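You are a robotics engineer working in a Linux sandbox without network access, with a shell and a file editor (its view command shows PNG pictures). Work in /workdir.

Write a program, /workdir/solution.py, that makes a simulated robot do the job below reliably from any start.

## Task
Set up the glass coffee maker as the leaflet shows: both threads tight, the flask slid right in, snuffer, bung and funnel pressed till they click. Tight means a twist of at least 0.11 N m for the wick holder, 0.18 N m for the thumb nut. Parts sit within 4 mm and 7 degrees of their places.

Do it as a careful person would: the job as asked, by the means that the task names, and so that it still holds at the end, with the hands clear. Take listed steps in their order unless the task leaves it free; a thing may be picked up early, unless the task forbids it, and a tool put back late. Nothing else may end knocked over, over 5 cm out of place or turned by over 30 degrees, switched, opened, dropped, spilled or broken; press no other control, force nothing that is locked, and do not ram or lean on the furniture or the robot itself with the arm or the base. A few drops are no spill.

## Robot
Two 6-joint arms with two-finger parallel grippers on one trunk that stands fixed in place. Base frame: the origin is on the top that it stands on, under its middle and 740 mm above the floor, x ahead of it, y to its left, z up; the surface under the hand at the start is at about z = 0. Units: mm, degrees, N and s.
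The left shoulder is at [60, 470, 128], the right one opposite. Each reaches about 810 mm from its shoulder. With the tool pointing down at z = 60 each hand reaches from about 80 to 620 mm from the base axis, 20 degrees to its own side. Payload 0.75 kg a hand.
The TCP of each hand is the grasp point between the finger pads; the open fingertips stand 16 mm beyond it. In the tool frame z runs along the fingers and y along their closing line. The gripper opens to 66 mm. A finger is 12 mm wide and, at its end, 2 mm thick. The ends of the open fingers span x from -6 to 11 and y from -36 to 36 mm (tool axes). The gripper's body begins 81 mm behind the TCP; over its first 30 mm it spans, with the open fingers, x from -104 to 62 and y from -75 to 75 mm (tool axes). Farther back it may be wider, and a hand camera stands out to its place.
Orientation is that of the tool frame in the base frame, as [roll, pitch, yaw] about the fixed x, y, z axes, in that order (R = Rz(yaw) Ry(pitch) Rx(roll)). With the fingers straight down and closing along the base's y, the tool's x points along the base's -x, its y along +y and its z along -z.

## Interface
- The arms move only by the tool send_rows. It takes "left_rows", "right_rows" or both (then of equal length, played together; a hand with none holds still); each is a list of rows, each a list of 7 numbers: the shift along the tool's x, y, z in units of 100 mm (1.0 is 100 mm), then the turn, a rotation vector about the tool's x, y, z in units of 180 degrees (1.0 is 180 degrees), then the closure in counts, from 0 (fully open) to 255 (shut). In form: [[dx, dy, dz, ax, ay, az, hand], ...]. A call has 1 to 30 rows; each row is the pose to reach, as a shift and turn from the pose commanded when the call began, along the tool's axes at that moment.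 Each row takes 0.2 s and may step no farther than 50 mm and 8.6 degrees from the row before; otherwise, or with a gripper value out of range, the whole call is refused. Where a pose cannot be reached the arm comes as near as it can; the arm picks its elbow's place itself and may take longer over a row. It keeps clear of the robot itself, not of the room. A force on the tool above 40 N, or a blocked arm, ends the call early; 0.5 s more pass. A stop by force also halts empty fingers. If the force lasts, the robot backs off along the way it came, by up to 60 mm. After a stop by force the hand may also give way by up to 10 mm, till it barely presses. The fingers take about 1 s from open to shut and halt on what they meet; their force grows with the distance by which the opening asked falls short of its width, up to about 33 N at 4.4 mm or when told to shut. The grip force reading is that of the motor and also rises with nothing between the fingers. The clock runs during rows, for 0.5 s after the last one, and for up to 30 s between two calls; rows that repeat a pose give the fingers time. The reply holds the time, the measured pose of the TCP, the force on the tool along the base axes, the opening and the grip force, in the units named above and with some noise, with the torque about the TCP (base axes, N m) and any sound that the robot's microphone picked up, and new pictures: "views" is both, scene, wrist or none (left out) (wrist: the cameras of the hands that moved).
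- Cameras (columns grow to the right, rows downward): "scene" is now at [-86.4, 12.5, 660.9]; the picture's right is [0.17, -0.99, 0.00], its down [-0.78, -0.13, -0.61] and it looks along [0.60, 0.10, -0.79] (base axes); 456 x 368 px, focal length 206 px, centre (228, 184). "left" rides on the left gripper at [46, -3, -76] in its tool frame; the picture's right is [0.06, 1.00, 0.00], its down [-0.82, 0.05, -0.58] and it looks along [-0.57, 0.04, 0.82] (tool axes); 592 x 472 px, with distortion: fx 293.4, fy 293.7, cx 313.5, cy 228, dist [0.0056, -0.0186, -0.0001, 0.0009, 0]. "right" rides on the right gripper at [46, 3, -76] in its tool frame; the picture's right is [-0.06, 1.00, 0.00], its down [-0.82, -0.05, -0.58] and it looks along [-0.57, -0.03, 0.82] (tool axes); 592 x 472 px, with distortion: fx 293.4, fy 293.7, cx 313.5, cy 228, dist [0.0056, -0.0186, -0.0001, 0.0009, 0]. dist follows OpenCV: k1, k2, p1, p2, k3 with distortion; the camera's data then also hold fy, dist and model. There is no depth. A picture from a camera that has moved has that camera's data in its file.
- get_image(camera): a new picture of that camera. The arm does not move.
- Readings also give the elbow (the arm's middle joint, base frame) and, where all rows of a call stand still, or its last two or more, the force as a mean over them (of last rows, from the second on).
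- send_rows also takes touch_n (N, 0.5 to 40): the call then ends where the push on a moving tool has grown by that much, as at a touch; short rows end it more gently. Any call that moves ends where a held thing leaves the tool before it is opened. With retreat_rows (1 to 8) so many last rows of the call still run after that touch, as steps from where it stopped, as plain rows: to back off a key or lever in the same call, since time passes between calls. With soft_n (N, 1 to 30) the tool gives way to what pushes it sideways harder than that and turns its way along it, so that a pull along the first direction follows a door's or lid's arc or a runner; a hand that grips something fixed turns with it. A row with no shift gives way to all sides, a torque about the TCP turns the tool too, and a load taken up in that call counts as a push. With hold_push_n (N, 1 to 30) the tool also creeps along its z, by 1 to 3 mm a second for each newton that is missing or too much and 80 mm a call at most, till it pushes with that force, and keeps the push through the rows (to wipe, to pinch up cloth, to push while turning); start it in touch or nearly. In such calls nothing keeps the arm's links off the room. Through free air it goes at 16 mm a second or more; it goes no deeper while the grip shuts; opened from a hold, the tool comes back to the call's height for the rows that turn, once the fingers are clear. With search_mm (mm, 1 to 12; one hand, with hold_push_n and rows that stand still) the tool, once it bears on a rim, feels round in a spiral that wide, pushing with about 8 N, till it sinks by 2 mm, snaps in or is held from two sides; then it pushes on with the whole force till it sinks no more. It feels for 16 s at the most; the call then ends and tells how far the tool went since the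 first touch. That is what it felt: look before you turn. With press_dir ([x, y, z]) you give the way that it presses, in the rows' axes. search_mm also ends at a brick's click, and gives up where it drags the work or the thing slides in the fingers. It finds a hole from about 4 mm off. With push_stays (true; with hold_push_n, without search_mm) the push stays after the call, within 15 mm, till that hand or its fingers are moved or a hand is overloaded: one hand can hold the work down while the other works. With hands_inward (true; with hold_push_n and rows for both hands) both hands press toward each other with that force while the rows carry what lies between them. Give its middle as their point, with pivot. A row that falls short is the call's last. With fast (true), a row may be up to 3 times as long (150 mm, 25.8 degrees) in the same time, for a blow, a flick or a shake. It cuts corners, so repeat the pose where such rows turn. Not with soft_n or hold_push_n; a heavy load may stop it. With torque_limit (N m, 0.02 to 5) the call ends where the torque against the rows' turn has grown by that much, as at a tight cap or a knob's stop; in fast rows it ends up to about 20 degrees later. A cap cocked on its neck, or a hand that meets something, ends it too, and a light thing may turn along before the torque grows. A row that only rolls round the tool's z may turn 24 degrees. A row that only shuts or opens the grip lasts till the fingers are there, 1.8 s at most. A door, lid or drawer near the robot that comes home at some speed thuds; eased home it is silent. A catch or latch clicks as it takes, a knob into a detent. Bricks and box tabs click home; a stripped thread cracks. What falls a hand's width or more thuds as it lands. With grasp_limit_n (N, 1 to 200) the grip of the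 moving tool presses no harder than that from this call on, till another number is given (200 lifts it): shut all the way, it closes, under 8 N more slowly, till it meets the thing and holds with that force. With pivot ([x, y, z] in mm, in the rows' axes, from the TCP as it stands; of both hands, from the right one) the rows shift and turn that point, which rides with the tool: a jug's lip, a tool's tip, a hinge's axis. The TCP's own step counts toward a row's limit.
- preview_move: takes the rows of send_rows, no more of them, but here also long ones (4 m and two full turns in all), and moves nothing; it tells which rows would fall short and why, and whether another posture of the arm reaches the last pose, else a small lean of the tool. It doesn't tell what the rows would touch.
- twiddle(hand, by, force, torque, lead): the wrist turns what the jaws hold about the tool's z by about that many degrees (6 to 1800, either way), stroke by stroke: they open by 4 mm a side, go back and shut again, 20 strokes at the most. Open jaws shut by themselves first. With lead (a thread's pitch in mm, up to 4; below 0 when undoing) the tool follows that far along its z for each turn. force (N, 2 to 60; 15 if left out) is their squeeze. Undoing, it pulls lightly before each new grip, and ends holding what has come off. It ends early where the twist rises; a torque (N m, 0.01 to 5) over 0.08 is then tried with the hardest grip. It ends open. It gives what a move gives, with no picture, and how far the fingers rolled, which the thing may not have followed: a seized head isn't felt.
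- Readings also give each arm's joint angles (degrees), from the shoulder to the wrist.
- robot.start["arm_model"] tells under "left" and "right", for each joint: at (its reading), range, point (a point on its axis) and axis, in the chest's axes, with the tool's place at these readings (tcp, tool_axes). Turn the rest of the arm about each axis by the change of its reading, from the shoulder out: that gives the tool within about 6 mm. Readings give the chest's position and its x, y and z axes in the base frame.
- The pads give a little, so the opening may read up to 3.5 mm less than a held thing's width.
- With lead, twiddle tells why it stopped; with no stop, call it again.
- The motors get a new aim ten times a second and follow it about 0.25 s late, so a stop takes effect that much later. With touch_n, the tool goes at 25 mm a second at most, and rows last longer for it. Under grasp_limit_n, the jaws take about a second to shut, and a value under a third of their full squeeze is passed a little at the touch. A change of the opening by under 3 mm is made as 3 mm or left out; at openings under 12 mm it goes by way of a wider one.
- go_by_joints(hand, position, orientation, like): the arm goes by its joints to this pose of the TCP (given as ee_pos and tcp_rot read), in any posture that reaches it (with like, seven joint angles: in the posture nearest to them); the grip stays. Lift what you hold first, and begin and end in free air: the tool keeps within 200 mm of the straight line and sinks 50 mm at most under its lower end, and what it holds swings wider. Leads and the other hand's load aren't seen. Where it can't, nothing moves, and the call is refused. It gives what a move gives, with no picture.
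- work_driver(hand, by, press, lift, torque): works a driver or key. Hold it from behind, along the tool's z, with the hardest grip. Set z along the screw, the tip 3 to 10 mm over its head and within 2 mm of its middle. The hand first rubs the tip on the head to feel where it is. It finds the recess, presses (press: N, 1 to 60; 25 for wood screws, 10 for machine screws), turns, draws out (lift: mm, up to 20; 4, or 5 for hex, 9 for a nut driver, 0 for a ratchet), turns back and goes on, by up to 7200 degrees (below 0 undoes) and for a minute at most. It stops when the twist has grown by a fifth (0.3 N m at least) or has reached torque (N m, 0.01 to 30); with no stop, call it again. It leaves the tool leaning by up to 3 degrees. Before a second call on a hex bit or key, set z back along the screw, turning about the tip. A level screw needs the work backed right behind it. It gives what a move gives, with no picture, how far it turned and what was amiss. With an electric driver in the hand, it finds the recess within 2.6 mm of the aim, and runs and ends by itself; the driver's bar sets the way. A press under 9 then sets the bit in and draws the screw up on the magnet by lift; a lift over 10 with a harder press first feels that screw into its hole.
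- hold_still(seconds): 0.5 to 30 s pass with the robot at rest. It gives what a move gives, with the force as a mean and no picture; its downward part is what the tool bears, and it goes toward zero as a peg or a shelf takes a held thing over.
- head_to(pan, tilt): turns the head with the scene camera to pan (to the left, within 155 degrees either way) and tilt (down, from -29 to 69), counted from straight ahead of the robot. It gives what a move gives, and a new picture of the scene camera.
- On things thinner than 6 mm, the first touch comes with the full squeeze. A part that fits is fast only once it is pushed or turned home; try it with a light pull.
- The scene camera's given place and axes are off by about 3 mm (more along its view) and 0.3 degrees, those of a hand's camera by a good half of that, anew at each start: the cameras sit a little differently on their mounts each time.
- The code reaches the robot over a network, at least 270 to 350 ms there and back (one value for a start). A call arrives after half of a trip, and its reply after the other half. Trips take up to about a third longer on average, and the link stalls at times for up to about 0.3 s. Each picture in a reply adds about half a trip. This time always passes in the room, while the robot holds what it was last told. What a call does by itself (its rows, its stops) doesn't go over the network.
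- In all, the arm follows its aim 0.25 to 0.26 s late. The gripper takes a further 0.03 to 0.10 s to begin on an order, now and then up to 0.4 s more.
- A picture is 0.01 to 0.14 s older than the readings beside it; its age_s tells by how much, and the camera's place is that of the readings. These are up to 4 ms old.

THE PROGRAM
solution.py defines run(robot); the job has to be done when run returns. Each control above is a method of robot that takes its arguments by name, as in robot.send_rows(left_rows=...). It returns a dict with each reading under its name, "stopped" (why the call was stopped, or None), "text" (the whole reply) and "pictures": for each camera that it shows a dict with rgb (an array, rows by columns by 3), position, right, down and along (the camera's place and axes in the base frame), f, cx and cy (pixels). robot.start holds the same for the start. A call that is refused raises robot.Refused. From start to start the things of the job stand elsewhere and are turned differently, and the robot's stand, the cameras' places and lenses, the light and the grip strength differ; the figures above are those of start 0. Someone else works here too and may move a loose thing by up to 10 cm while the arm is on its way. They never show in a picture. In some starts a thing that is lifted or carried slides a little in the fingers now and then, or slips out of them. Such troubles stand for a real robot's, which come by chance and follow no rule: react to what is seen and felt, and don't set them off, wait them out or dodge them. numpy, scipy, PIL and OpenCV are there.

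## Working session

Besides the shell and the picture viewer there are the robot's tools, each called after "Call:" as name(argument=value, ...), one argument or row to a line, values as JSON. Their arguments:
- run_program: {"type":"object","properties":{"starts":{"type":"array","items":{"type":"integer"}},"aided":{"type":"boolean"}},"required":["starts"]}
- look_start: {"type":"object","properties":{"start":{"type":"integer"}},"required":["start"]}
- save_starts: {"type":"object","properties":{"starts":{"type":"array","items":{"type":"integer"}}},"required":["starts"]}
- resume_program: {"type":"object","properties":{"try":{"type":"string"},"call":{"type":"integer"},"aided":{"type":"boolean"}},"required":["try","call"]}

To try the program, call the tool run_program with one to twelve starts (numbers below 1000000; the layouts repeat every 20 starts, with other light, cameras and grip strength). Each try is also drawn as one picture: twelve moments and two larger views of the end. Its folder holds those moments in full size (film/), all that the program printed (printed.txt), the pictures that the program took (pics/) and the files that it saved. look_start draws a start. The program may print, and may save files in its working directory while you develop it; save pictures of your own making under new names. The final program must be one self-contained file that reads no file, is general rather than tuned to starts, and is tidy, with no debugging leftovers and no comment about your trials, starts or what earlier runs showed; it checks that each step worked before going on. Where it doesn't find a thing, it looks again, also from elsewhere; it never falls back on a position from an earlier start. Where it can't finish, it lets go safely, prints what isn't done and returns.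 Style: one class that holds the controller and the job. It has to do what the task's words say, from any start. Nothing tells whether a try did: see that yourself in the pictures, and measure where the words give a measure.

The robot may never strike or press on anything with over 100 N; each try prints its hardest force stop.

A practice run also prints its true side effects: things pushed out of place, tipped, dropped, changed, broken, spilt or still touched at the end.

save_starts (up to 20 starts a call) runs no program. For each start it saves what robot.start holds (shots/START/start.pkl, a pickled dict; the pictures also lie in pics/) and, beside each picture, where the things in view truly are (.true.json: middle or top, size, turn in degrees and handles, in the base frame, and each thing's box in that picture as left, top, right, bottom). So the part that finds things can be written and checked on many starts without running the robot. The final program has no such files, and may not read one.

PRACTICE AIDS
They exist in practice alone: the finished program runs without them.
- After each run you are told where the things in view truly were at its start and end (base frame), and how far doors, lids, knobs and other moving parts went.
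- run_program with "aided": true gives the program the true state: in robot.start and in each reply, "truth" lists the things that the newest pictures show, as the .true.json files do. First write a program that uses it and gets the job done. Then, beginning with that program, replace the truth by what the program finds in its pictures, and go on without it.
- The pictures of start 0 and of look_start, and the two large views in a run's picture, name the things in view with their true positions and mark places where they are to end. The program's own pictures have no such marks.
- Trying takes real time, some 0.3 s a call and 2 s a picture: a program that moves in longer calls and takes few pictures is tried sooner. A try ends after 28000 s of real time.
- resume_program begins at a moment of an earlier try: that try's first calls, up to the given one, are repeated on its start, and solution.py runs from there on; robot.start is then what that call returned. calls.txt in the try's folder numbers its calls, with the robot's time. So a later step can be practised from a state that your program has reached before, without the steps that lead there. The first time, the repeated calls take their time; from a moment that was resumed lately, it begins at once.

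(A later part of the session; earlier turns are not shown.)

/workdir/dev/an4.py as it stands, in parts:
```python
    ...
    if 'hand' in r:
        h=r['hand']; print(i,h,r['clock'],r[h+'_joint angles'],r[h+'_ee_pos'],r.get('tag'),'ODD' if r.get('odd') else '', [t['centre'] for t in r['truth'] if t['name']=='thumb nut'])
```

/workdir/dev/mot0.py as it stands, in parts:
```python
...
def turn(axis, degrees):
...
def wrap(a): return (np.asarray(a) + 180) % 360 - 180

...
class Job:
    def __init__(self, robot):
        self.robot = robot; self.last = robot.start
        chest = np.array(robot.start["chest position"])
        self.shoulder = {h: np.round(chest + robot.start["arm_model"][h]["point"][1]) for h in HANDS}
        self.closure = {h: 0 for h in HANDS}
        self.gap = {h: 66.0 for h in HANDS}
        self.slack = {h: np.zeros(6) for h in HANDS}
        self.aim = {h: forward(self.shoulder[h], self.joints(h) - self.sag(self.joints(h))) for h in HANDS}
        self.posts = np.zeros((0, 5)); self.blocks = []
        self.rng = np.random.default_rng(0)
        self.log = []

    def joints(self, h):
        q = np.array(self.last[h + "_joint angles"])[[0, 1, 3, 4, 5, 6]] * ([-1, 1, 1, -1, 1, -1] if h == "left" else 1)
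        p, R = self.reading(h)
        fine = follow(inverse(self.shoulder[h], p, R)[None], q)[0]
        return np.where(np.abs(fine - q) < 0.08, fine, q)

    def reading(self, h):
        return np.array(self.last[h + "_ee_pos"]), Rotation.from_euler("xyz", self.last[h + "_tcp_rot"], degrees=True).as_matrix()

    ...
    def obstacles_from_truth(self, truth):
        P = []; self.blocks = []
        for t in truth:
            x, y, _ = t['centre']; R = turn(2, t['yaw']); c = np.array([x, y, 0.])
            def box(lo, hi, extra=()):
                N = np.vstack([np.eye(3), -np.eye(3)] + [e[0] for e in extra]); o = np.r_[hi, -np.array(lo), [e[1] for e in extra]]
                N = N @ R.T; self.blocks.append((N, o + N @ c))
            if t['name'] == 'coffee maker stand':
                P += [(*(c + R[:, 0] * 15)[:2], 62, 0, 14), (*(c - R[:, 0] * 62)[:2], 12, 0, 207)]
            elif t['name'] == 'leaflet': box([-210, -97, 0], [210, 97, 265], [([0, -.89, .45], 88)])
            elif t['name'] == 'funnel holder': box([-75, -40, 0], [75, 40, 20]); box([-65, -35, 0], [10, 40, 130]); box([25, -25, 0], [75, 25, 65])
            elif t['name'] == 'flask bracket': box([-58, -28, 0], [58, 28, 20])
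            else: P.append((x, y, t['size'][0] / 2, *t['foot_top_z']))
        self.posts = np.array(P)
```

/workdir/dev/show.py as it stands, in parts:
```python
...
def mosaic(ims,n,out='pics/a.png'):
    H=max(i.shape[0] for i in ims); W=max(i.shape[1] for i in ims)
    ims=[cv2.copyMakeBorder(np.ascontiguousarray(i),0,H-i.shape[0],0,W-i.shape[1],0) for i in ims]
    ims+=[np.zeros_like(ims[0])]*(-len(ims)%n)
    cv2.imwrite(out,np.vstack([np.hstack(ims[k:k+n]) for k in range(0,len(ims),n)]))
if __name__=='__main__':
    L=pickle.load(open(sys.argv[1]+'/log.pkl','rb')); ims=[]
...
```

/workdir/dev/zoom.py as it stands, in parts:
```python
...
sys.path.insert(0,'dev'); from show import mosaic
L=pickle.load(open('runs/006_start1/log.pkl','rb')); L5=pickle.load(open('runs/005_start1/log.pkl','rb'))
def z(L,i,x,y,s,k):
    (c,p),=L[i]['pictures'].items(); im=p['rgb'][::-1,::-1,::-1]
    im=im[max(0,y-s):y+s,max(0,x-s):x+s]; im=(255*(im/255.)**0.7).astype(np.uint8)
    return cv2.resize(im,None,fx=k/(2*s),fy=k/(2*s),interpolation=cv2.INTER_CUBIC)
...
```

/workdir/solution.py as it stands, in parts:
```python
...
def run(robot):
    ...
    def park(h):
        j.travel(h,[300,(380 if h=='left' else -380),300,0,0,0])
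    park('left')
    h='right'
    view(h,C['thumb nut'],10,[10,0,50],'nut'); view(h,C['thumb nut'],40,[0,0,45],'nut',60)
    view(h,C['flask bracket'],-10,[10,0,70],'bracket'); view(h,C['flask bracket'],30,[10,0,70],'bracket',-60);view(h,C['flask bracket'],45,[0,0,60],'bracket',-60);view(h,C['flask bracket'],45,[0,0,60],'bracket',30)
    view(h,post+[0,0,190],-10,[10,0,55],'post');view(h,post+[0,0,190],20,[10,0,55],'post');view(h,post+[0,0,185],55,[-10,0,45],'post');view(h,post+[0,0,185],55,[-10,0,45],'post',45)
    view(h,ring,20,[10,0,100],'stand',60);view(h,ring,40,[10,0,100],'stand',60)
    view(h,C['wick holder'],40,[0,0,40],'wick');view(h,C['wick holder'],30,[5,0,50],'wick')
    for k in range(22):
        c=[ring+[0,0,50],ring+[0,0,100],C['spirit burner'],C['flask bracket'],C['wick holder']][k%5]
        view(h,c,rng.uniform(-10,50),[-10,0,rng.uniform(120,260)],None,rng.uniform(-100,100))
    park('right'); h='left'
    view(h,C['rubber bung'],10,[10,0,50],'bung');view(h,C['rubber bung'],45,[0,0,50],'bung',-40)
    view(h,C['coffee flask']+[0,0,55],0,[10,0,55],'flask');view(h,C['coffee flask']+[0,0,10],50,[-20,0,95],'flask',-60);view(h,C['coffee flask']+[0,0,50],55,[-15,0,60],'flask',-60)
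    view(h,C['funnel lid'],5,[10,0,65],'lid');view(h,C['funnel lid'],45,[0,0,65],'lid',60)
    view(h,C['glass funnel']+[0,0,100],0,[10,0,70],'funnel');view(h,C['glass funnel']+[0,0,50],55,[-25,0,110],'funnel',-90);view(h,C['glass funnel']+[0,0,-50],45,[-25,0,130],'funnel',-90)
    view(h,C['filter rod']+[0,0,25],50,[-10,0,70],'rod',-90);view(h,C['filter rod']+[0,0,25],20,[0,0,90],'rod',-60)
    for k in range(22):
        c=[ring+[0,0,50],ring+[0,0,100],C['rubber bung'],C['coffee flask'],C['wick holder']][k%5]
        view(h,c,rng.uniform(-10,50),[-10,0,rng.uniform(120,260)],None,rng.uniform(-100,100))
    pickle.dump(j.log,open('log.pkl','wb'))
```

View /workdir/pics/a.png

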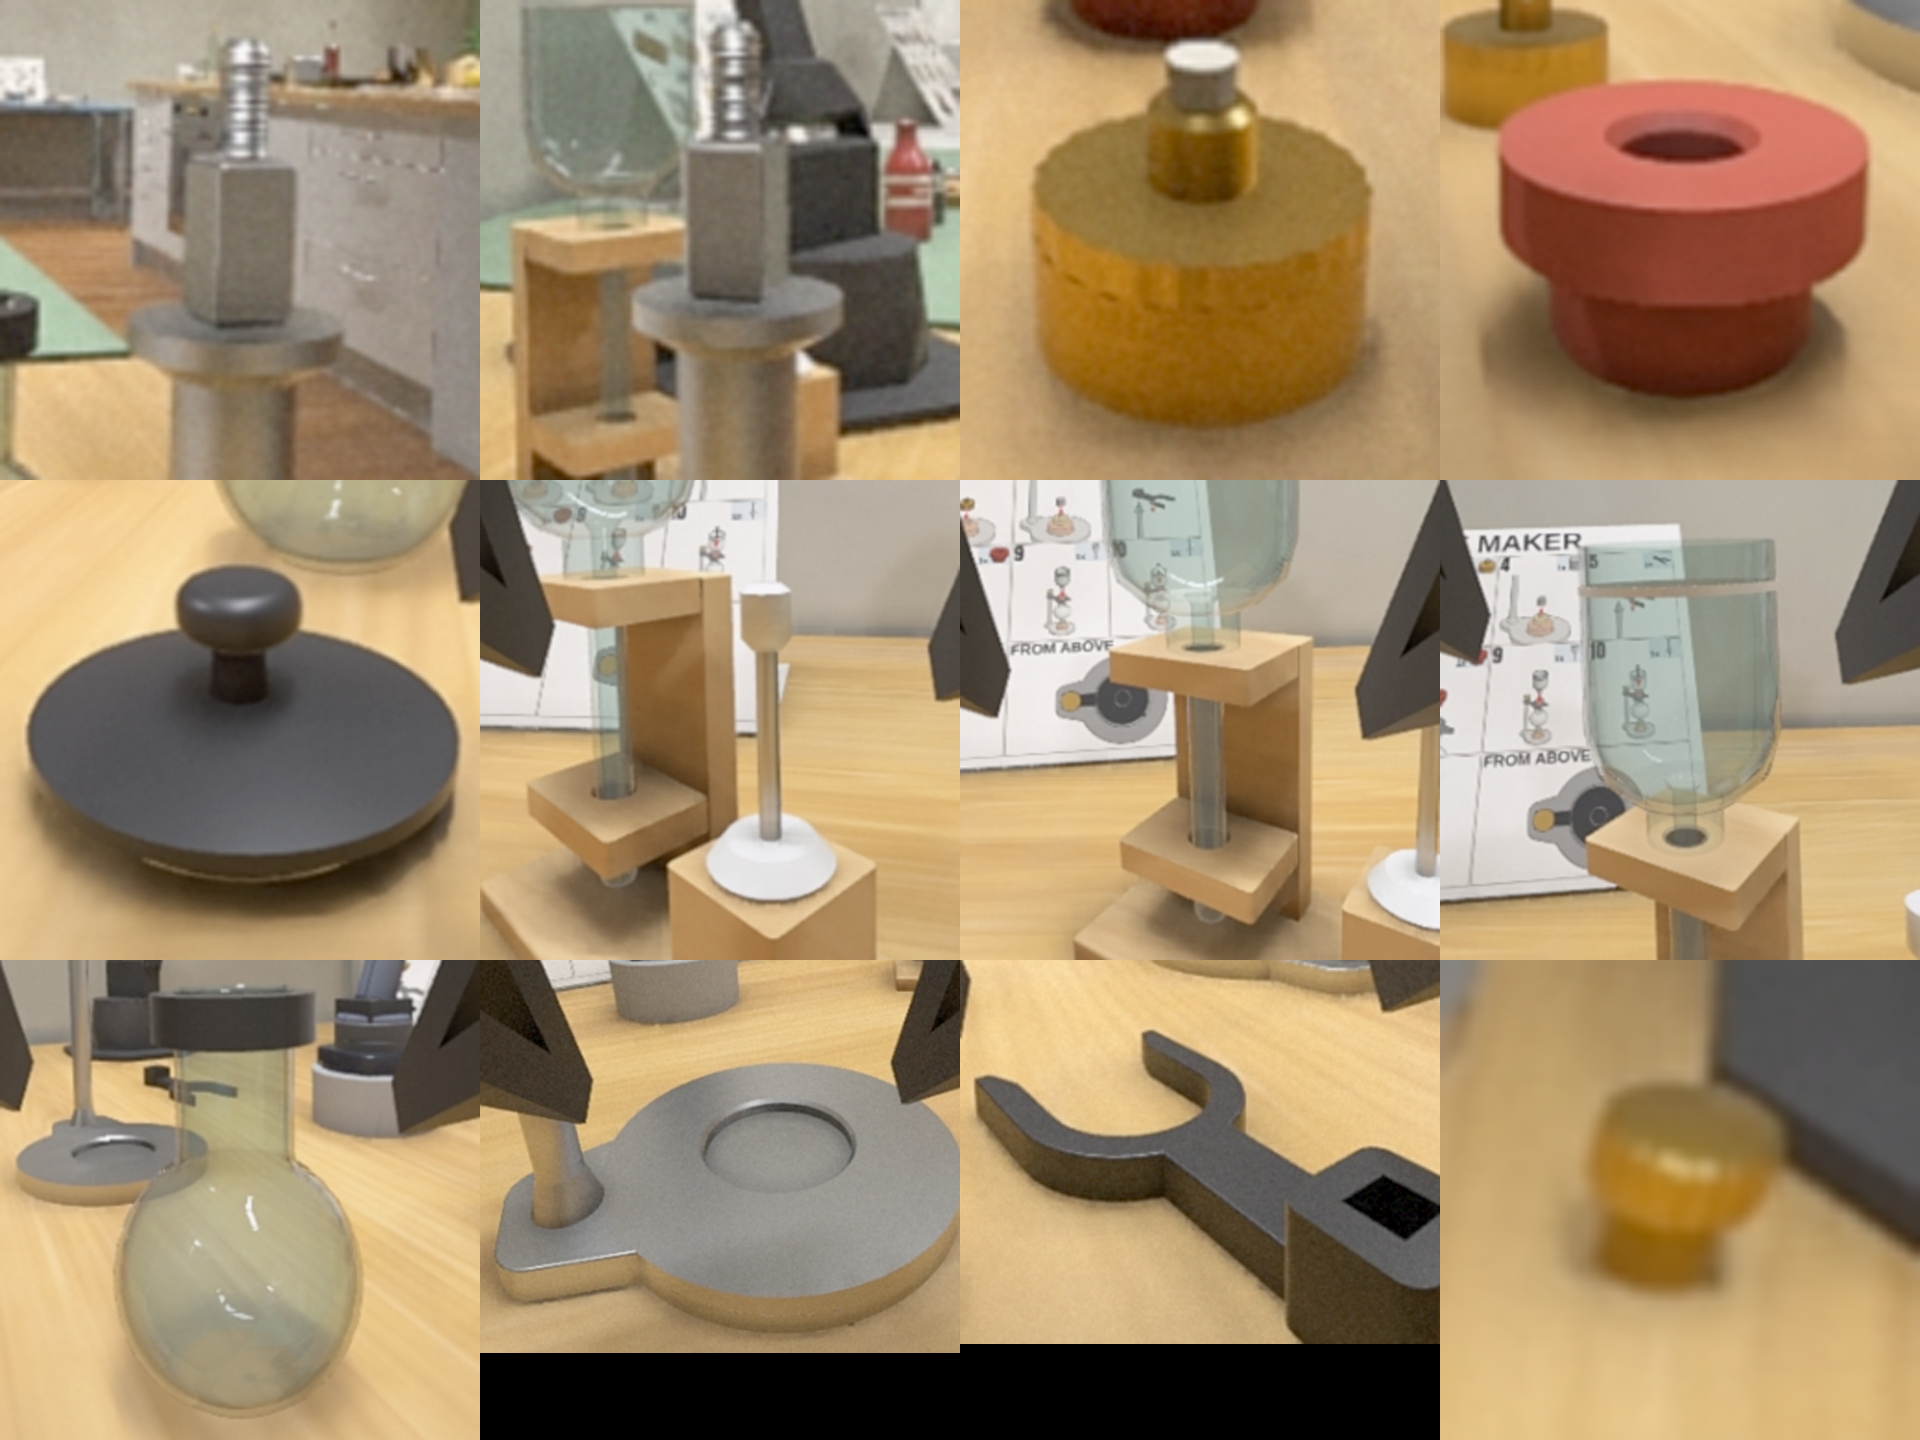

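```bash
cd /workdir; cat > dev/vis0.py <<'E'
import sys; sys.path.insert(0,'dev')
from mot0 import *
def arc(cx,cy,r,a0,a1,n):
    a=np.radians(np.linspace(a0,a1,n)); return list(zip(cx+r*np.cos(a),cy+r*np.sin(a)))
def box(x0,x1,y0,y1,z0,z1): return ('prism',[(x0,y0),(x1,y0),(x1,y1),(x0,y1)],z0,z1)
def mirror(h): return h+[(x,-y) for x,y in h[::-1]]
P0=dict(sh=12,rr=27.5,rz=6,D=74,pr=6,cr=11,cz0=175,cz1=178,sq=4.5,sqz=195,tr=2.5,lw0=23,lw1=15,fr=10,fz=22,
 bz1=21,bz2=27,bn=10.5,bi=7.5, wz=14,wr=5,wz2=21,wk=3.4, sz=16, nz=11,nr=9,nz2=21.5, uz=14,ur=15,uh=8.5,
 fc=38,fn=19,cr_=26,c0=112,c1=125,ci=19, l0=6,l1=9,l2=14,ls=4,k0=25,kr=9,lp=30,
 h0=-58,hw=13,h1=-32,hx=-45,hs=5,aw=8,bt=8,fi=20,fx=29,
 fb=221,f0=146,f1=172,nk=13,tb=6.5,k1=117,kw=6.5,d0=66,d1=75,dr=11,rs=2.5,
 b1=12,px0=-52,px1=-8,py0=-26,py1=24,p0=118,p1=130,q0=40,q1=52,w1=34,kx0=28,kx1=68,ky0=-20,ky1=20,kz=66)
def shapes(p):
    g=type('g',(),p); D=g.D
    a=np.degrees(np.arcsin(g.lw0/62)); top=np.degrees(np.arccos(g.fn/40)); b=np.degrees(np.arcsin(g.aw/28))
    return {
 'coffee maker stand':[('prism',mirror(arc(0,0,62,2,180-a,40)+[(-88,g.lw1),(-92,g.lw1-5)]),0,g.sh),
    ('pit',(0,0),[(0,g.rz),(g.rr,g.rz),(g.rr,g.sh),(0,g.sh)]),
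    ('lathe',(-D,0),[(0,g.sh),(g.fr,g.sh),(g.pr,g.fz),(g.pr,g.cz0),(g.cr,g.cz0),(g.cr,g.cz1),(0,g.cz1)]),
    box(-D-g.sq,-D+g.sq,-g.sq,g.sq,g.cz1,g.sqz),('lathe',(-D,0),[(0,g.sqz),(g.tr,g.sqz),(g.tr,207),(0,207)])],
 'spirit burner':[('lathe',(0,0),[(0,0),(26,0),(26,g.bz1),(g.bn,g.bz2),(g.bn,36),(g.bi,36),(g.bi,g.bz2),(0,g.bz2)])],
 'wick holder':[('lathe',(0,0),[(0,0),(15.3,0),(15.3,g.wz),(g.wr,g.wz),(g.wr,g.wz2),(g.wk,g.wz2+1.5),(g.wk,27),(0,27)])],
 'snuffer cap':[('lathe',(0,0),[(0,0),(9,0),(9,g.sz),(5,17.4),(0,18)])],
 'thumb nut':[('lathe',(0,0),[(0,0),(g.nr,0),(g.nr,g.nz),(13.8,g.nz),(13.8,g.nz2),(0,23)])],
 'rubber bung':[('lathe',(0,0),[(6.5,0),(g.ur,0),(g.ur,g.uz),(21,g.uz),(21,24),(g.uh,24),(6.5,22)])],
 'coffee flask':[('glass',(0,0),[(0,0)]+arc(0,g.fc,40,-70,top,14)+[(g.fn,g.c0),(0,g.c0)]),('lathe',(0,0),[(g.ci,g.c0),(g.cr_,g.c0),(g.cr_,g.c1),(g.ci,g.c1)])],
 'funnel lid':[('lathe',(0,0),[(0,0),(g.lp,0),(g.lp,g.l0),(37,g.l0),(37,g.l1),(g.ls,g.l2),(g.ls,g.k0)]+arc(g.kr-3,g.k0+3,3,-90,0,5)+arc(g.kr-4,30,4,0,90,6)+[(0,34)])],
 'flask bracket':[('prism',mirror([(g.h1,g.hw-3),(g.h1-3,g.hw),(g.h0+3,g.hw),(g.h0,g.hw-3)]),0,20),
    ('hole',[(g.hx-g.hs,-g.hs),(g.hx+g.hs,-g.hs),(g.hx+g.hs,g.hs),(g.hx-g.hs,g.hs)],0,20),
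    ('prism',mirror(arc(g.fx,0,g.fi,175,90,10)+[(50,g.fi),(58,g.fi+4),(58,28)]+arc(g.fx,0,28,90,180-b,10)+[(g.h1,g.aw)]),0,g.bt)],
 'glass funnel':[('glass',(0,0),[(0,18),(g.tb,18),(g.tb,130),(g.nk,130),(g.nk,g.f0)]+[(g.nk+(35-g.nk)*np.cos(t),g.f1+(g.f1-g.f0)*np.sin(t)) for t in np.radians(np.linspace(-75,0,7))]+[(35,235),(0,235)]),
    ('glass',(0,0),[(34.9,g.fb),(35,g.fb),(35,g.fb+.1),(34.9,g.fb+.1)])],
 'filter rod':[('lathe',(0,0),[(0,16),(g.rs,16),(g.rs,g.d0),(17,g.d0),(17,g.d0+2),(g.dr,g.d1),(g.rs,g.d1),(g.rs,g.k1),(g.kw,g.k1+2),(g.kw,133),(0,133)])],
 'funnel holder':[box(-75,75,-40,40,0,g.b1),box(g.px0,g.px1,g.py0,g.py1,g.p0,g.p1),box(g.px0,g.px1,g.py0,g.py1,g.q0,g.q1),box(g.px0,g.px1,g.py1,g.w1,g.b1,g.p1),box(g.kx0,g.kx1,g.ky0,g.ky1,g.b1,g.kz)],
    }
def unit(v): return v/np.maximum(np.linalg.norm(v,axis=-1,keepdims=True),1e-9)
def creases(poly,lim=28):
    d=np.roll(poly,-1,0)-poly; a=np.degrees(np.arctan2(d[:,1],d[:,0])); return np.abs(wrap(a-np.roll(a,1)))>lim
def edges(shape,eye,ref=None,step=2.0):
    """points and interpretation plane normals; counts come from ref"""
    Ps=[];Ms=[]
    def line(a,b,ra,rb):
        n=max(1,int(np.linalg.norm(np.array(rb)-ra)/step)); t=(np.arange(n)+.5)[:,None]/n; a=np.array(a,float);b=np.array(b,float)
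        P=a+t*(b-a); Ps.append(P); Ms.append(unit(np.cross(b-a,P-eye)))
    for s,r in zip(shape,ref or shape):
        if s[0] in('prism','hole'):
            poly=np.array(s[1],float); rp=np.array(r[1],float); cr=creases(rp); d=np.roll(rp,-1,0)-rp
            front=d[:,1]*(eye[0]-rp[:,0])-d[:,0]*(eye[1]-rp[:,1])>0
            for k in range(len(poly)):
                k2=(k+1)%len(poly)
                for z,rz in zip(s[2:],r[2:]): line([*poly[k],z],[*poly[k2],z],[*rp[k],rz],[*rp[k2],rz])
                if cr[k] or (ref is None and front[k]!=front[k-1]): line([*poly[k],s[2]],[*poly[k],s[3]],[*rp[k],r[2]],[*rp[k],r[3]])
        else:
            pr=np.array(s[2],float); rp=np.array(r[2],float); cr=creases(rp); c=np.array([*s[1],0.]); e=eye-c; rho=np.hypot(*e[:2]); ph=np.arctan2(e[1],e[0])
            for k in range(len(pr)):
                (r0,z0),(r1,z1)=pr[k],pr[(k+1)%len(pr)]
                if cr[k] and rp[k,0]>1:
                    n=max(8,int(2*np.pi*rp[k,0]/step)); a=np.arange(n)*2*np.pi/n
                    P=np.c_[r0*np.cos(a),r0*np.sin(a),np.full(n,z0)]; Ps.append(P+c); Ms.append(unit(np.cross(np.c_[-np.sin(a),np.cos(a),0*a],P-e)))
                dd=rp[(k+1)%len(pr)]-rp[k]
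                if abs(dd[1])>0.3 and rp[k,0]>0.5:
                    n=max(1,int(np.hypot(*dd)/step)); t=(np.arange(n)+.5)/n; rr=r0+t*(r1-r0); zz=z0+t*(z1-z0); nr,nz=unit(np.array([z1-z0,r0-r1]))
                    cs=(rr-nz/nr*(e[2]-zz))/rho; ok=np.abs(cs)<1
                    for sg in(-1,1):
                        a=ph+sg*np.arccos(np.clip(cs,-1,1)); P=np.c_[rr*np.cos(a),rr*np.sin(a),zz]+c; P[~ok]=np.nan
                        Ps.append(P); Ms.append(np.c_[nr*np.cos(a),nr*np.sin(a),np.full(n,nz)])
    return np.vstack(Ps),np.vstack(Ms)
def raster(poly):
    poly=np.array(poly,float); lo=poly.min(0)-2; m=np.zeros((np.ceil((poly.max(0)+2-lo)*4).astype(int))[::-1],np.uint8)
    cv2.fillPoly(m,[np.round((poly-lo)*4).astype(np.int32)],1)
    d=(cv2.distanceTransform(m,cv2.DIST_L2,3)-cv2.distanceTransform(1-m,cv2.DIST_L2,3))/4
    return lo,d
def rasters(shape):
    return [raster(s[1]) if s[0] in('prism','hole') else raster([(-1 if r==0 else r,z) for r,z in s[2]]) for s in shape]
def depth_in(shape,ras,P):
    out=np.full(P.shape[:-1],-2.0)
    for s,(lo,d) in zip(shape,ras):
        if s[0]=='glass': continue
        if s[0] in('prism','hole'): u,v=P[...,0],P[...,1]
        else: u,v=np.hypot(P[...,0]-s[1][0],P[...,1]-s[1][1]),P[...,2]
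        x=d[np.clip(((v-lo[1])*4+.5).astype(int),0,d.shape[0]-1),np.clip(((u-lo[0])*4+.5).astype(int),0,d.shape[1]-1)]
        if s[0]=='prism': x=np.minimum(x,np.minimum(P[...,2]-s[2],s[3]-P[...,2]))
        out=np.minimum(out,-x) if s[0] in('pit','hole') else np.maximum(out,x)
    return out
def cam_of(p):
    return np.array(p['position'],float),np.array([p['right'],p['down'],p['along']],float).T
def project(p,X):
    z=np.maximum(X[...,2],1e-3); x,y=X[...,0]/z,X[...,1]/z
    if 'dist' in p:
        k1,k2,p1,p2,k3=p['dist']; r2=np.minimum(x*x+y*y,2.2); k=1+r2*(k1+r2*(k2+r2*k3))
        x,y=x*k+2*p1*x*y+p2*(r2+2*x*x),y*k+p1*(r2+2*y*y)+2*p2*x*y
    return np.stack([p['f']*x+p['cx'],p.get('fy',p['f'])*y+p['cy']],-1)
def finger_mask(p):
    g=p['rgb'].max(2); m=(cv2.GaussianBlur(g,(0,0),2)<0).astype(np.uint8)
    for poly in ([(225,160),(225,200),(130,472),(0,472),(0,220)],[(402,150),(402,185),(480,472),(592,472),(592,190)]):
        cv2.fillPoly(m,[np.array(poly,np.int32)+np.array([p['cx']-313.5,p['cy']-228]).astype(np.int32)],1)
    return cv2.dilate(m,np.ones((15,15),np.uint8))
STEPS=np.r_[1.5,2.5,np.arange(4,30,2),np.arange(30,330,4)]
def visible(S,RS,poses,P,eye):
    d=eye-P; L=np.linalg.norm(d,axis=1); d=d/L[:,None]; ok=np.isfinite(L)&(P[:,2]>-.5); P=np.nan_to_num(P); d=np.nan_to_num(d)
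    Q=P[:,None]+d[:,None]*np.minimum(STEPS,np.nan_to_num(L)[:,None])[...,None]
    for n,(c,R) in poses.items():
        near=(np.hypot(Q[...,0]-c[0],Q[...,1]-c[1])<(100 if n in('coffee maker stand','funnel holder','flask bracket') else 42))
        if near.any():
            hit=np.zeros(near.shape,bool); hit[near]=depth_in(S[n],RS[n],(Q[near]-c)@R)>0.3; ok&=~hit.any(1)
    return ok
def logim(p): return cv2.GaussianBlur(np.log(p['rgb'].astype(np.float32)+25),(0,0),0.8)
def tensor(L):
    gx=cv2.Sobel(L,cv2.CV_32F,1,0)/8; gy=cv2.Sobel(L,cv2.CV_32F,0,1)/8
    a=(gx*gx-gy*gy).sum(2); b=2*(gx*gy).sum(2); m=np.hypot(a,b); k=1/(m+0.02**2)
    return a*k,b*k
def find_edges(L,uv,n,reach):
    t=np.arange(-reach-1,reach+1.01,0.5); tang=n[:,::-1]*[-1,1]; prof=0
    for s in(-1,0,1):
        q=(uv[:,None]+s*tang[:,None]+t[None,:,None]*n[:,None]).astype(np.float32); prof=prof+cv2.remap(L,q[...,0],q[...,1],cv2.INTER_CUBIC,borderMode=cv2.BORDER_REPLICATE)/3
    g=np.linalg.norm(prof[:,2:]-prof[:,:-2],axis=2); t=t[1:-1]
    peak=(g[:,1:-1]>=g[:,2:])&(g[:,1:-1]>g[:,:-2]); sc=peak*g[:,1:-1]/(g[:,1:-1]+0.05)*np.exp(-.5*(t[1:-1]/(reach*.7))**2)
    k=sc.argmax(1)+1; i=np.arange(len(k)); a,b,c=g[i,k-1],g[i,k],g[i,k+1]
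    return t[k]+.25*np.clip((a-c)/np.minimum(a-2*b+c,-1e-9),-2,2),np.where(sc.max(1)>0,b,0)
E
cat > dev/cal0.py <<'E'
import sys; sys.path.insert(0,'dev')
from vis0 import *; from show import mosaic
np.set_printoptions(precision=2,suppress=True,linewidth=200)
def poses_of(truth,p):
    out={}
    for t in truth:
        if t['name']=='leaflet': continue
        R=turn(2,t['yaw']); c=np.array([*t['centre'][:2],0.])
        if t['name']=='coffee maker stand': c=c+15*R[:,0]
        out[t['name']]=(c,R)
    return out
def load(run):
    V=[]
    for i,r in enumerate(pickle.load(open(f'runs/{run}/log.pkl','rb'))):
        for h,p in r.get('pictures',{}).items():
            if h=='scene' : continue
            q=np.array(r[h+'_joint angles'])[[0,1,3,4,5,6]]*([-1,1,1,-1,1,-1] if h=='left' else 1)
            V.append(dict(run=run,i=i,h=h,p=p,q=q,truth=r['truth'],tool=(np.array(r[h+'_ee_pos']),Rotation.from_euler('xyz',r[h+'_tcp_rot'],degrees=True).as_matrix()),tag=r.get('tag'),mask=finger_mask(p),L=logim(p)))
    return V
def samples(v,S,RS,cam,names=None,ref=None):
    poses=poses_of(v['truth'],None); out=[]
    for n,(c,R) in poses.items():
        if names and n not in names: continue
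        dist=np.linalg.norm(c-cam[0]); step=max(1.,dist/293*3)
        if ((c+[0,0,50]-cam[0])@cam[1])[2]<0 or dist>520: continue
        eye=(cam[0]-c)@R; P,M=edges(S[n],eye,S[n],step); P=P@R.T+c; M=M@R.T
        X=(P-cam[0])@cam[1]; uv=np.nan_to_num(project(v['p'],X),nan=-9)
        ok=(X[:,2]>20)&(uv>4).all(1)&(uv<[587,467]).all(1); ok[ok]=v['mask'][uv[ok,1].astype(int),uv[ok,0].astype(int)]==0
        if ok.sum()<5: continue
        ok[ok]=visible(S,RS,poses,P[ok],cam[0])
        if ok.sum()>4: out.append(dict(n=n,P=P[ok],M=M[ok],ok=ok,eye=eye,step=step,pose=(c,R)))
    return out
def draw(v,S,RS,cam,k=1,crop=None):
    im=cv2.resize(v['p']['rgb'][:,:,::-1],None,fx=k,fy=k,interpolation=cv2.INTER_CUBIC)
    for s in samples(v,S,RS,cam):
        for u in project(v['p'],(s['P']-cam[0])@cam[1]): cv2.circle(im,tuple(np.round(((u+.5)*k-.5)).astype(int)),0 if k<3 else 1,(0,255,0),-1)
    im=np.ascontiguousarray(im[::-1,::-1]); cv2.putText(im,f"{v['i']}",(10,40),0,1,(0,255,255),2); return im
def moved(cam,d): return cam[0]+cam[1]@d[:3],cam[1]@Rotation.from_rotvec(np.radians(d[3:])).as_matrix()
def coarse(v,S,RS,cam,rad=36):
    ss=samples(v,S,RS,cam,[n for n in S if n not in('funnel holder','glass funnel')])
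    if not ss: return cam,0
    A,B=[cv2.GaussianBlur(a*(1-v['mask']),(0,0),1.5) for a in tensor(v['L'])]; P=np.vstack([s['P'] for s in ss]); M=np.vstack([s['M'] for s in ss]); best=(-9,)
    g=np.arange(-rad,rad+1,2); sh=np.stack(np.meshgrid(g,g),-1).reshape(-1,2)
    for roll in np.arange(-4,4.1,2) if rad>20 else (0,):
        c2=moved(cam,np.array([0,0,0,0,0,roll])); uv=project(v['p'],(P-c2[0])@c2[1]); n=unit((M@c2[1])[:,:2])
        q=np.round(uv).astype(int)[:,None]+sh; x=np.clip(q[...,0],0,591); y=np.clip(q[...,1],0,471)
        sc=(A[y,x]*(n[:,:1]**2-n[:,1:]**2)+B[y,x]*2*n[:,:1]*n[:,1:]).mean(0); k=sc.argmax()
        if sc[k]>best[0]: best=(sc[k],c2,sh[k])
    return moved(best[1],np.degrees(np.array([0,0,0,best[2][1],-best[2][0],0])/v['p']['f'])),best[0]
def lin(v,ss,cam,reach):
    P=np.vstack([s['P'] for s in ss]); M=np.vstack([s['M'] for s in ss]); X=(P-cam[0])@cam[1]; uv=project(v['p'],X); n=unit((M@cam[1])[:,:2])
    r,g=find_edges(v['L'],uv,n,reach); G=v['p']['f']/X[:,2:]*np.c_[n,-(n*X[:,:2]).sum(1)/X[:,2]]
    J=np.c_[-G,np.radians(np.cross(G,X))]; w=(g/(g+.03))**2/(1+(r/(reach*.3))**2)**2
    return J,r,w,G
def fit(v,S,RS,cam0,cam,sig=(8,3),reaches=(8,8,6,5,4,3,3,2,2),names=None):
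    W=np.diag(1/np.repeat(sig,3)**2.)
    for reach in reaches:
        ss=samples(v,S,RS,cam,names)
        if not ss: return cam,0,W
        J,r,w,G=lin(v,ss,cam,reach); e=np.r_[(cam[0]-cam0[0])@cam[1],np.degrees(Rotation.from_matrix(cam0[1].T@cam[1]).as_rotvec())]
        H=J.T@(J*w[:,None])/(reach/2)**2; d=np.linalg.solve(H+W,J.T@(w*r)/(reach/2)**2-W@e); cam=moved(cam,d)
    return cam,w.mean(),H
def err(v,cam):
    c0=cam_of(v['p']); p,R=v['tool']; dR=cam[1]@c0[1].T; tp=cam[0]+dR@(p-c0[0])
    return np.r_[tp-p,np.degrees(Rotation.from_matrix(dR).as_rotvec())]
if __name__=='__main__':
    V=load('006_start1'); S=shapes(P0); RS={n:rasters(s) for n,s in S.items()}; ims=[]
    for v in V:
        if v['tag']: continue
        c0=cam_of(v['p']); c,sc=coarse(v,S,RS,c0); c,w,H=fit(v,S,RS,c0,c,names=[n for n in S if n not in('funnel holder','glass funnel')]); v['cam']=c; e=err(v,c); R=v['tool'][1]
        print(v['i'],v['h'][0],v['q'].round(0),'%.2f %.2f'%(sc,w),e.round(1),'tool',np.r_[e[:3]@R,e[3:]@R].round(1)); ims.append(draw(v,S,RS,c,2)[::1,::1])
    mosaic([ims[k] for k in (3,5,25,27)],2)
E
time python3 dev/cal0.py
```

```text
0 r [ 50.   6.  69.   0. 106.  50.] 0.36 0.17 [ 6.4 -7.9  1.8 -3.2 -2.9 -0.8] tool [-6.4 -8.  -1.7  3.2 -2.9  0.8]
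0 l [-60.  13.  59.  -0. 109. -60.] 0.55 0.15 [-1.1 -1.   0.1 -1.3  2.2 -4.8] tool [ 1.1 -1.  -0.1  1.2  2.1  4.9]
3 r [ -11.  -15.  141.   24.   86. -149.] 0.15 0.37 [-8.2 -1.1 -3.  -2.5  2.   4.7] tool [-1.5  7.1  5.1 -5.3  0.7 -1.7]
4 r [ -11.  -15.  141.   24.   85. -149.] 0.14 0.24 [-8.1 -7.2  2.2 -2.5  0.6  4.5] tool [-1.  10.8 -2.  -4.4  1.6 -2.2]
5 r [ -11.  -15.  141.   24.   85. -149.] 0.15 0.12 [-9.  -6.8  4.8 -1.2  3.6  5.1] tool [-3.3 11.3 -3.5 -5.9 -1.3 -1.7]
6 r [ -11.  -15.  141.   24.   86. -149.] 0.14 0.41 [-8.6 -1.7 -3.5 -2.2  1.7  4.7] tool [-1.   7.7  5.4 -5.1  0.7 -2. ]
7 r [ -11.  -15.  141.   24.   86. -149.] 0.14 0.12 [-10.   -4.    1.5  -0.8   3.5   5.4] tool [-3.5 10.3  0.9 -5.9 -1.7 -2.2]
8 r [ -11.  -15.  141.   24.   86. -149.] 0.15 0.13 [-7.3 -5.7 -0.5 -0.7 -3.   6.2] tool [ 0.1  9.3  0.5 -2.5  2.4 -6. ]
12 r [111. -33. 149. -47.  47.  83.] 0.29 0.17 [ 1.1  8.4  8.7  0.8 -3.6 -0.9] tool [-11.3   4.1  -1.4   2.4  -2.7  -1.1]
13 r [111. -33. 146. -44.  52.  79.] 0.31 0.15 [ 2.7  6.7 10.5  0.6 -3.7 -1. ] tool [-12.2   1.5  -3.3   2.6  -2.6  -1. ]
14 r [111. -33. 146. -43.  50.  71.] 0.30 0.15 [ 1.8  5.6  7.1  0.7 -4.7  0.3] tool [-9.   0.5 -1.7  2.8 -2.8 -2.5]
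15 r [111. -33. 144. -41.  55.  68.] 0.30 0.19 [ 2.9  4.3  5.5  0.7 -4.9 -0.1] tool [-7.4 -1.1 -1.1  3.4 -3.  -2. ]
16 r [111. -33. 143. -40.  57.  62.] 0.31 0.19 [ 3.3  4.3  5.1  0.8 -5.   0.6] tool [-7.1 -2.  -0.7  3.3 -2.9 -2.5]
18 r [107. -33. 158. -60.  33.  88.] 0.29 0.17 [ 1.8  0.8  6.4  0.9 -4.2  1.4] tool [-5.6 -1.2 -3.4  1.4 -2.6 -3.5]
19 r [107. -33. 157. -56.  35.  81.] 0.28 0.15 [ 1.9  2.5  5.7  1.1 -4.7  1.8] tool [-6.1 -1.  -1.9  1.7 -3.  -3.8]
20 r [107. -33. 157. -54.  38.  78.] 0.26 0.12 [ 1.3  2.6  5.6  0.6 -4.6  1.1] tool [-5.9 -0.6 -2.1  2.3 -2.6 -3.3]
21 r [107. -33. 155. -48.  45.  72.] 0.24 0.12 [ 1.3  2.7  6.1  1.5 -3.4  0.6] tool [-6.1 -0.9 -2.8  1.7 -2.9 -1.6]
22 r [107. -33. 153. -46.  49.  65.] 0.26 0.12 [ 1.5  2.7  8.5 -0.1 -4.5  0.8] tool [-7.3 -2.2 -4.9  3.1 -1.9 -2.7]
23 r [107. -33. 152. -43.  52.  63.] 0.24 0.13 [ 2.9  2.   6.6  0.4 -4.7  0.7] tool [-5.9 -3.3 -3.2  3.4 -2.5 -2.3]
24 r [107. -33. 151. -41.  56.  61.] 0.23 0.13 [ 1.2  1.4  4.7  1.5 -3.7  0.3] tool [-3.8 -1.7 -2.8  2.5 -3.  -0.9]
25 r [107. -33. 150. -39.  61.  60.] 0.24 0.13 [ 2.8  0.9  7.3  1.  -3.3  0.5] tool [-5.  -4.2 -4.4  2.3 -2.5 -0.9]
26 r [107. -33. 145. -38.  68.  55.] 0.23 0.13 [ 4.5  1.3  6.   0.7 -3.4  0.1] tool [-4.9 -5.4 -2.3  2.7 -2.1 -0.6]
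27 r [106. -33. 142. -35.  68.  44.] 0.24 0.14 [ 3.8  1.9  6.   0.4 -3.8 -0.7] tool [-4.6 -5.  -2.7  3.6 -1.3 -0.2]
36 r [ 92.  28.  45. -22. 108.  84.] 0.29 0.18 [ 9.5 -8.4  7.7 -0.  -4.2 -0.6] tool [-11.4  -8.7  -3.6   0.3  -4.2   0.6]
37 r [ 89. -18. 126. -41.  38.  59.] 0.37 0.15 [ 0.8 -1.4  4.   0.3 -5.4 -0.1] tool [-2.4 -1.4 -3.2  3.1 -3.3 -3.1]
38 r [ 77. -33. 142. -28.  34.  37.] 0.35 0.23 [ 6.6  0.6  1.4 -2.2 -3.   0.2] tool [-3.8 -5.3  1.9  2.6  0.2 -2.7]
39 r [ 76. -34. 142. -22.  33.  28.] 0.33 0.25 [ 5.7  4.3 -0.2 -2.6 -3.3  1.7] tool [-4.6 -2.9  4.6  2.   0.6 -4. ]
40 r [ 76. -34. 144. -25.  35.  31.] 0.30 0.17 [ 4.6 -2.6 -2.2 -1.  -2.1  0.2] tool [ 1.6 -5.1  2.1  1.7 -0.2 -1.7]
41 r [ 72. -34. 144. -17.  33.  20.] 0.32 0.21 [ 3.7  0.2 -1.5 -2.2 -2.8  1.4] tool [-0.4 -3.1  2.5  1.8  0.6 -3.3]
42 r [ 73. -34. 145. -28.  38.  40.] 0.30 0.13 [ 2.   0.5  5.3 -1.4 -4.4  0.6] tool [-4.5 -1.5 -3.1  3.  -1.8 -3. ]
43 r [ 73. -34. 145. -27.  42.  37.] 0.33 0.16 [ 3.7 -2.2  6.  -1.  -4.4  0.6] tool [-3.7 -4.9 -4.1  3.1 -2.1 -2.5]
44 r [ 92. -25. 140. -43.  66.  99.] 0.19 0.19 [ 4.8  1.  11.3  0.1 -5.8  0.9] tool [-11.   -0.   -5.6   0.3  -5.7  -1.3]
45 r [83. -2. 92. -1. 99. -6.] 0.54 0.24 [11.3 -1.1 -1.5 -2.2 -3.8  1.6] tool [  0.7 -11.4   1.6   4.1   2.2  -0.9]
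46 r [ 65.  34.  40.  -7. 100.  43.] 0.52 0.50 [ 8.8 -4.2 -2.7 -2.6 -2.6 -0.2] tool [-6.3 -6.9  3.9  3.4 -1.6 -0.3]
47 r [ 82.  16.  80. -15.  76.  62.] 0.35 0.27 [12.9 -3.7  4.9 -1.6 -2.8  1.6] tool [-11.5  -8.4  -1.7   2.   -2.   -2.2]
48 r [ 70.  31.  42.   2. 107. -51.] 0.42 0.29 [ 5.7 -4.5 -4.3 -2.2 -2.5  0.5] tool [ 6.9 -2.6  4.1  1.   3.2 -0.5]
49 r [  38.    0.   95.    6.   87. -105.] 0.47 0.36 [ 1.7 -4.9 -4.3 -3.9 -1.1  2.1] tool [ 4.7  2.8  3.8 -2.6  3.3 -1.8]
50 r [  -6.  -42.  152.   42.   91. -119.] 0.31 0.19 [-8.6 -4.6 -3.6 -3.4 -1.6  5.3] tool [ 4.   9.6  0.8 -3.4  3.6 -4.1]
51 r [ 53.  47.  32.   6. 101. -83.] 0.43 0.33 [ 2.2 -0.9 -6.1 -3.7 -1.4  1. ] tool [ 2.9 -0.9  5.8 -1.9  3.6 -0.7]
52 r [ 56.  32.  58.  20.  94. -98.] 0.53 0.30 [ 1.  -6.4 -7.3 -2.4 -2.   1.9] tool [ 6.   5.2  5.7 -1.9  2.9 -1.2]
53 r [ 42.  24.  60.  36. 101. -92.] 0.65 0.20 [-1.1 -2.9 -9.9 -3.4 -2.2  2.8] tool [ 6.7  2.7  7.5 -2.6  3.9 -1.5]
54 r [46.  5. 88.  1. 95.  7.] 0.55 0.21 [ 7.8 -4.2 -1.2 -3.9 -1.8  0.3] tool [-3.5 -8.2  0.7  4.2  1.   0.3]
55 r [ 88.  -9. 102.  -6.  90. -64.] 0.45 0.20 [12.8  0.6  4.  -2.2 -3.4  1.3] tool [11.5 -6.5 -2.8 -0.2  4.1 -1.3]
56 r [ 42.  36.  56.  25.  86. -86.] 0.45 0.32 [-0.7 -1.2 -7.3 -3.8 -1.7  2.5] tool [ 3.6  1.3  6.4 -1.8  4.1 -1.9]
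57 r [ 54.  32.  50.  21. 102. -93.] 0.55 0.22 [ 4.9 -3.7 -7.  -3.3 -1.6  2.4] tool [ 8.2  0.7  4.4 -2.8  3.1 -1.4]
58 r [   8.   -3.  122.   38.   72. -114.] 0.44 0.37 [-5.7  0.2 -6.3 -3.1  0.8  4.6] tool [ 2.3  5.3  6.1 -4.1  2.7 -2.7]
59 r [ 78. -10. 119.   1.  71. -75.] 0.45 0.22 [11.7 -3.2 -3.6 -2.  -2.5  3.7] tool [12.  -2.5  3.3 -0.8  3.2 -3.7]
60 r [ 48. -14. 122.  24.  34. -36.] 0.53 0.26 [-4.8  1.7 -6.  -3.6 -2.5  2.8] tool [ 4.1  5.1  4.4  1.   2.4 -4.5]
61 r [ 68.  21.  73.   4.  80. -32.] 0.45 0.16 [ 3.5 -3.6 -5.6 -2.6 -4.   1.6] tool [ 4.7 -2.8  5.   3.3  3.2 -2. ]
62 r [ 99.   1.  82. -31.  86.  71.] 0.34 0.18 [ 8.9 -3.4 11.1  0.6 -4.9 -0.5] tool [-11.3  -7.2  -6.    1.8  -4.6  -0.5]
77 l [-74.  29.  43.   3. 107. -63.] 0.41 0.20 [-1.6 -3.  -0.8  0.4  1.3 -4.3] tool [ 1.1 -3.3  0.7  0.1  1.3  4.3]
78 l [-68. -19. 130. -14.  22.  18.] 0.53 0.31 [ 1.3  3.2  1.4 -0.3 -1.5 -0.9] tool [ 0.8  2.1 -3.  -0.2 -0.7  1.6]
79 l [ -87.    6.  111.   48.   65. -105.] 0.58 0.33 [-0.7  3.4 -3.3  2.8  1.8 -2. ] tool [ 3.   3.4  1.7 -0.6  2.   3.2]
80 l [-48.  -5.  88.  -8. 100. -77.] 0.48 0.22 [ 0.9 -3.   0.5 -1.5  1.9 -4.3] tool [ 0.6 -3.1 -0.5 -0.2  2.4  4.3]
81 l [-84.  -2. 107.  39.  59. -75.] 0.40 0.20 [-0.4 -2.3 -1.7  3.7  1.3 -2.5] tool [ 0.6 -2.2  1.7 -0.6  2.8  3.7]
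82 l [-66.  27.  41.  -4. 109.  60.] 0.60 0.34 [ 1.4 -2.6  2.9 -0.9  1.  -3.9] tool [-1.4  2.7 -2.8  0.6 -1.3  3.8]
83 l [-96.   8.  96.  41.  70. -88.] 0.50 0.34 [ 0.4  3.4 -1.3  1.9  1.5 -2.2] tool [1.5 3.3 0.5 0.4 2.1 2.5]
84 l [-52.  22.  68.  -0.  90.  37.] 0.59 0.44 [ 0.9  1.3  1.4 -1.6  1.1 -3.2] tool [ 1.2  0.9 -1.4  1.2 -1.5  3.2]
85 l [-33. -39. 138. -25.  60.  54.] 0.48 0.32 [-0.1  1.8  1.6 -1.3 -1.5 -1.8] tool [ 0.7  0.3 -2.2 -0.1 -1.6  2.2]
86 l [-63.  45.  32.  10. 103.  92.] 0.55 0.27 [ 0.7  0.7  2.7 -1.1  1.  -3.6] tool [ 1.4 -0.3 -2.5 -1.1 -1.4  3.4]
87 l [-72.  40.  24.   3. 119.  54.] 0.56 0.31 [ 1.1 -2.4  2.5 -0.4  1.5 -3.7] tool [-1.2  2.2 -2.6  0.7 -1.1  3.7]
88 l [-60. -16. 105. -15.  61.  30.] 0.56 0.34 [ 0.7 -4.9  6.9  0.2 -0.6 -2.2] tool [-7.9  0.3 -3.1  0.7  0.1  2.2]
89 l [ -88.   15.   93.   42.   82. -108.] 0.57 0.37 [-1.7  1.2 -2.1  2.5  2.6 -1.8] tool [ 2.5  1.5  0.6 -0.9  2.1  3.3]
90 l [-43. -14. 101. -10.  90.  74.] 0.56 0.30 [ 0.7 -0.3  4.2 -1.8  0.4 -2.7] tool [-0.7  0.7 -4.1  0.1 -1.8  2.7]
91 l [-28.  20. 101. -57.  62. 108.] 0.43 0.38 [ 5.9  2.7  2.6 -1.7 -2.  -0.5] tool [ 0.8  4.9 -5.  -1.2 -1.1  2.1]
92 l [-69.  33.  46.  -4. 105. -51.] 0.44 0.28 [-1.6 -3.7  2.6 -0.2  1.5 -3.3] tool [ 0.6 -4.  -2.5  0.4  1.4  3.3]
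93 l [-58.  -4. 103. -22.  57.  46.] 0.55 0.31 [ 0.9  1.   2.7 -1.4 -0.8 -1.8] tool [-0.5  0.8 -2.8  0.1 -1.3  2.1]
94 l [-50.  -1.  94.  -3.  71.  12.] 0.53 0.45 [-0.2  0.3  3.  -0.6  0.2 -2.8] tool [-0.5 -0.  -2.9  1.1 -0.4  2.6]
95 l [-94. -24. 109.  25.  92. -81.] 0.47 0.35 [-3.7  2.  -2.5  1.   1.5 -3. ] tool [4.7 1.2 0.5 0.7 1.6 3. ]
96 l [-53.  22.  67.  -6.  80.  31.] 0.54 0.37 [-0.8  1.5  3.1 -1.4 -0.  -2.7] tool [ 0.9 -0.6 -3.4  0.7 -1.4  2.7]
97 l [-72.  31.  51.   2. 101.  42.] 0.52 0.29 [-1.8  2.   1.2 -1.3  1.  -3.3] tool [ 1.2 -2.5 -1.1  0.2 -1.6  3.3]
98 l [-73.  16.  64.   3.  92. -17.] 0.54 0.32 [-0.1 -2.   2.   0.1  1.3 -3.3] tool [-1.9 -1.3 -1.8  1.5  0.8  3.1]
real	0m56.608s
user	0m54.622s
sys	0m2.059s
```

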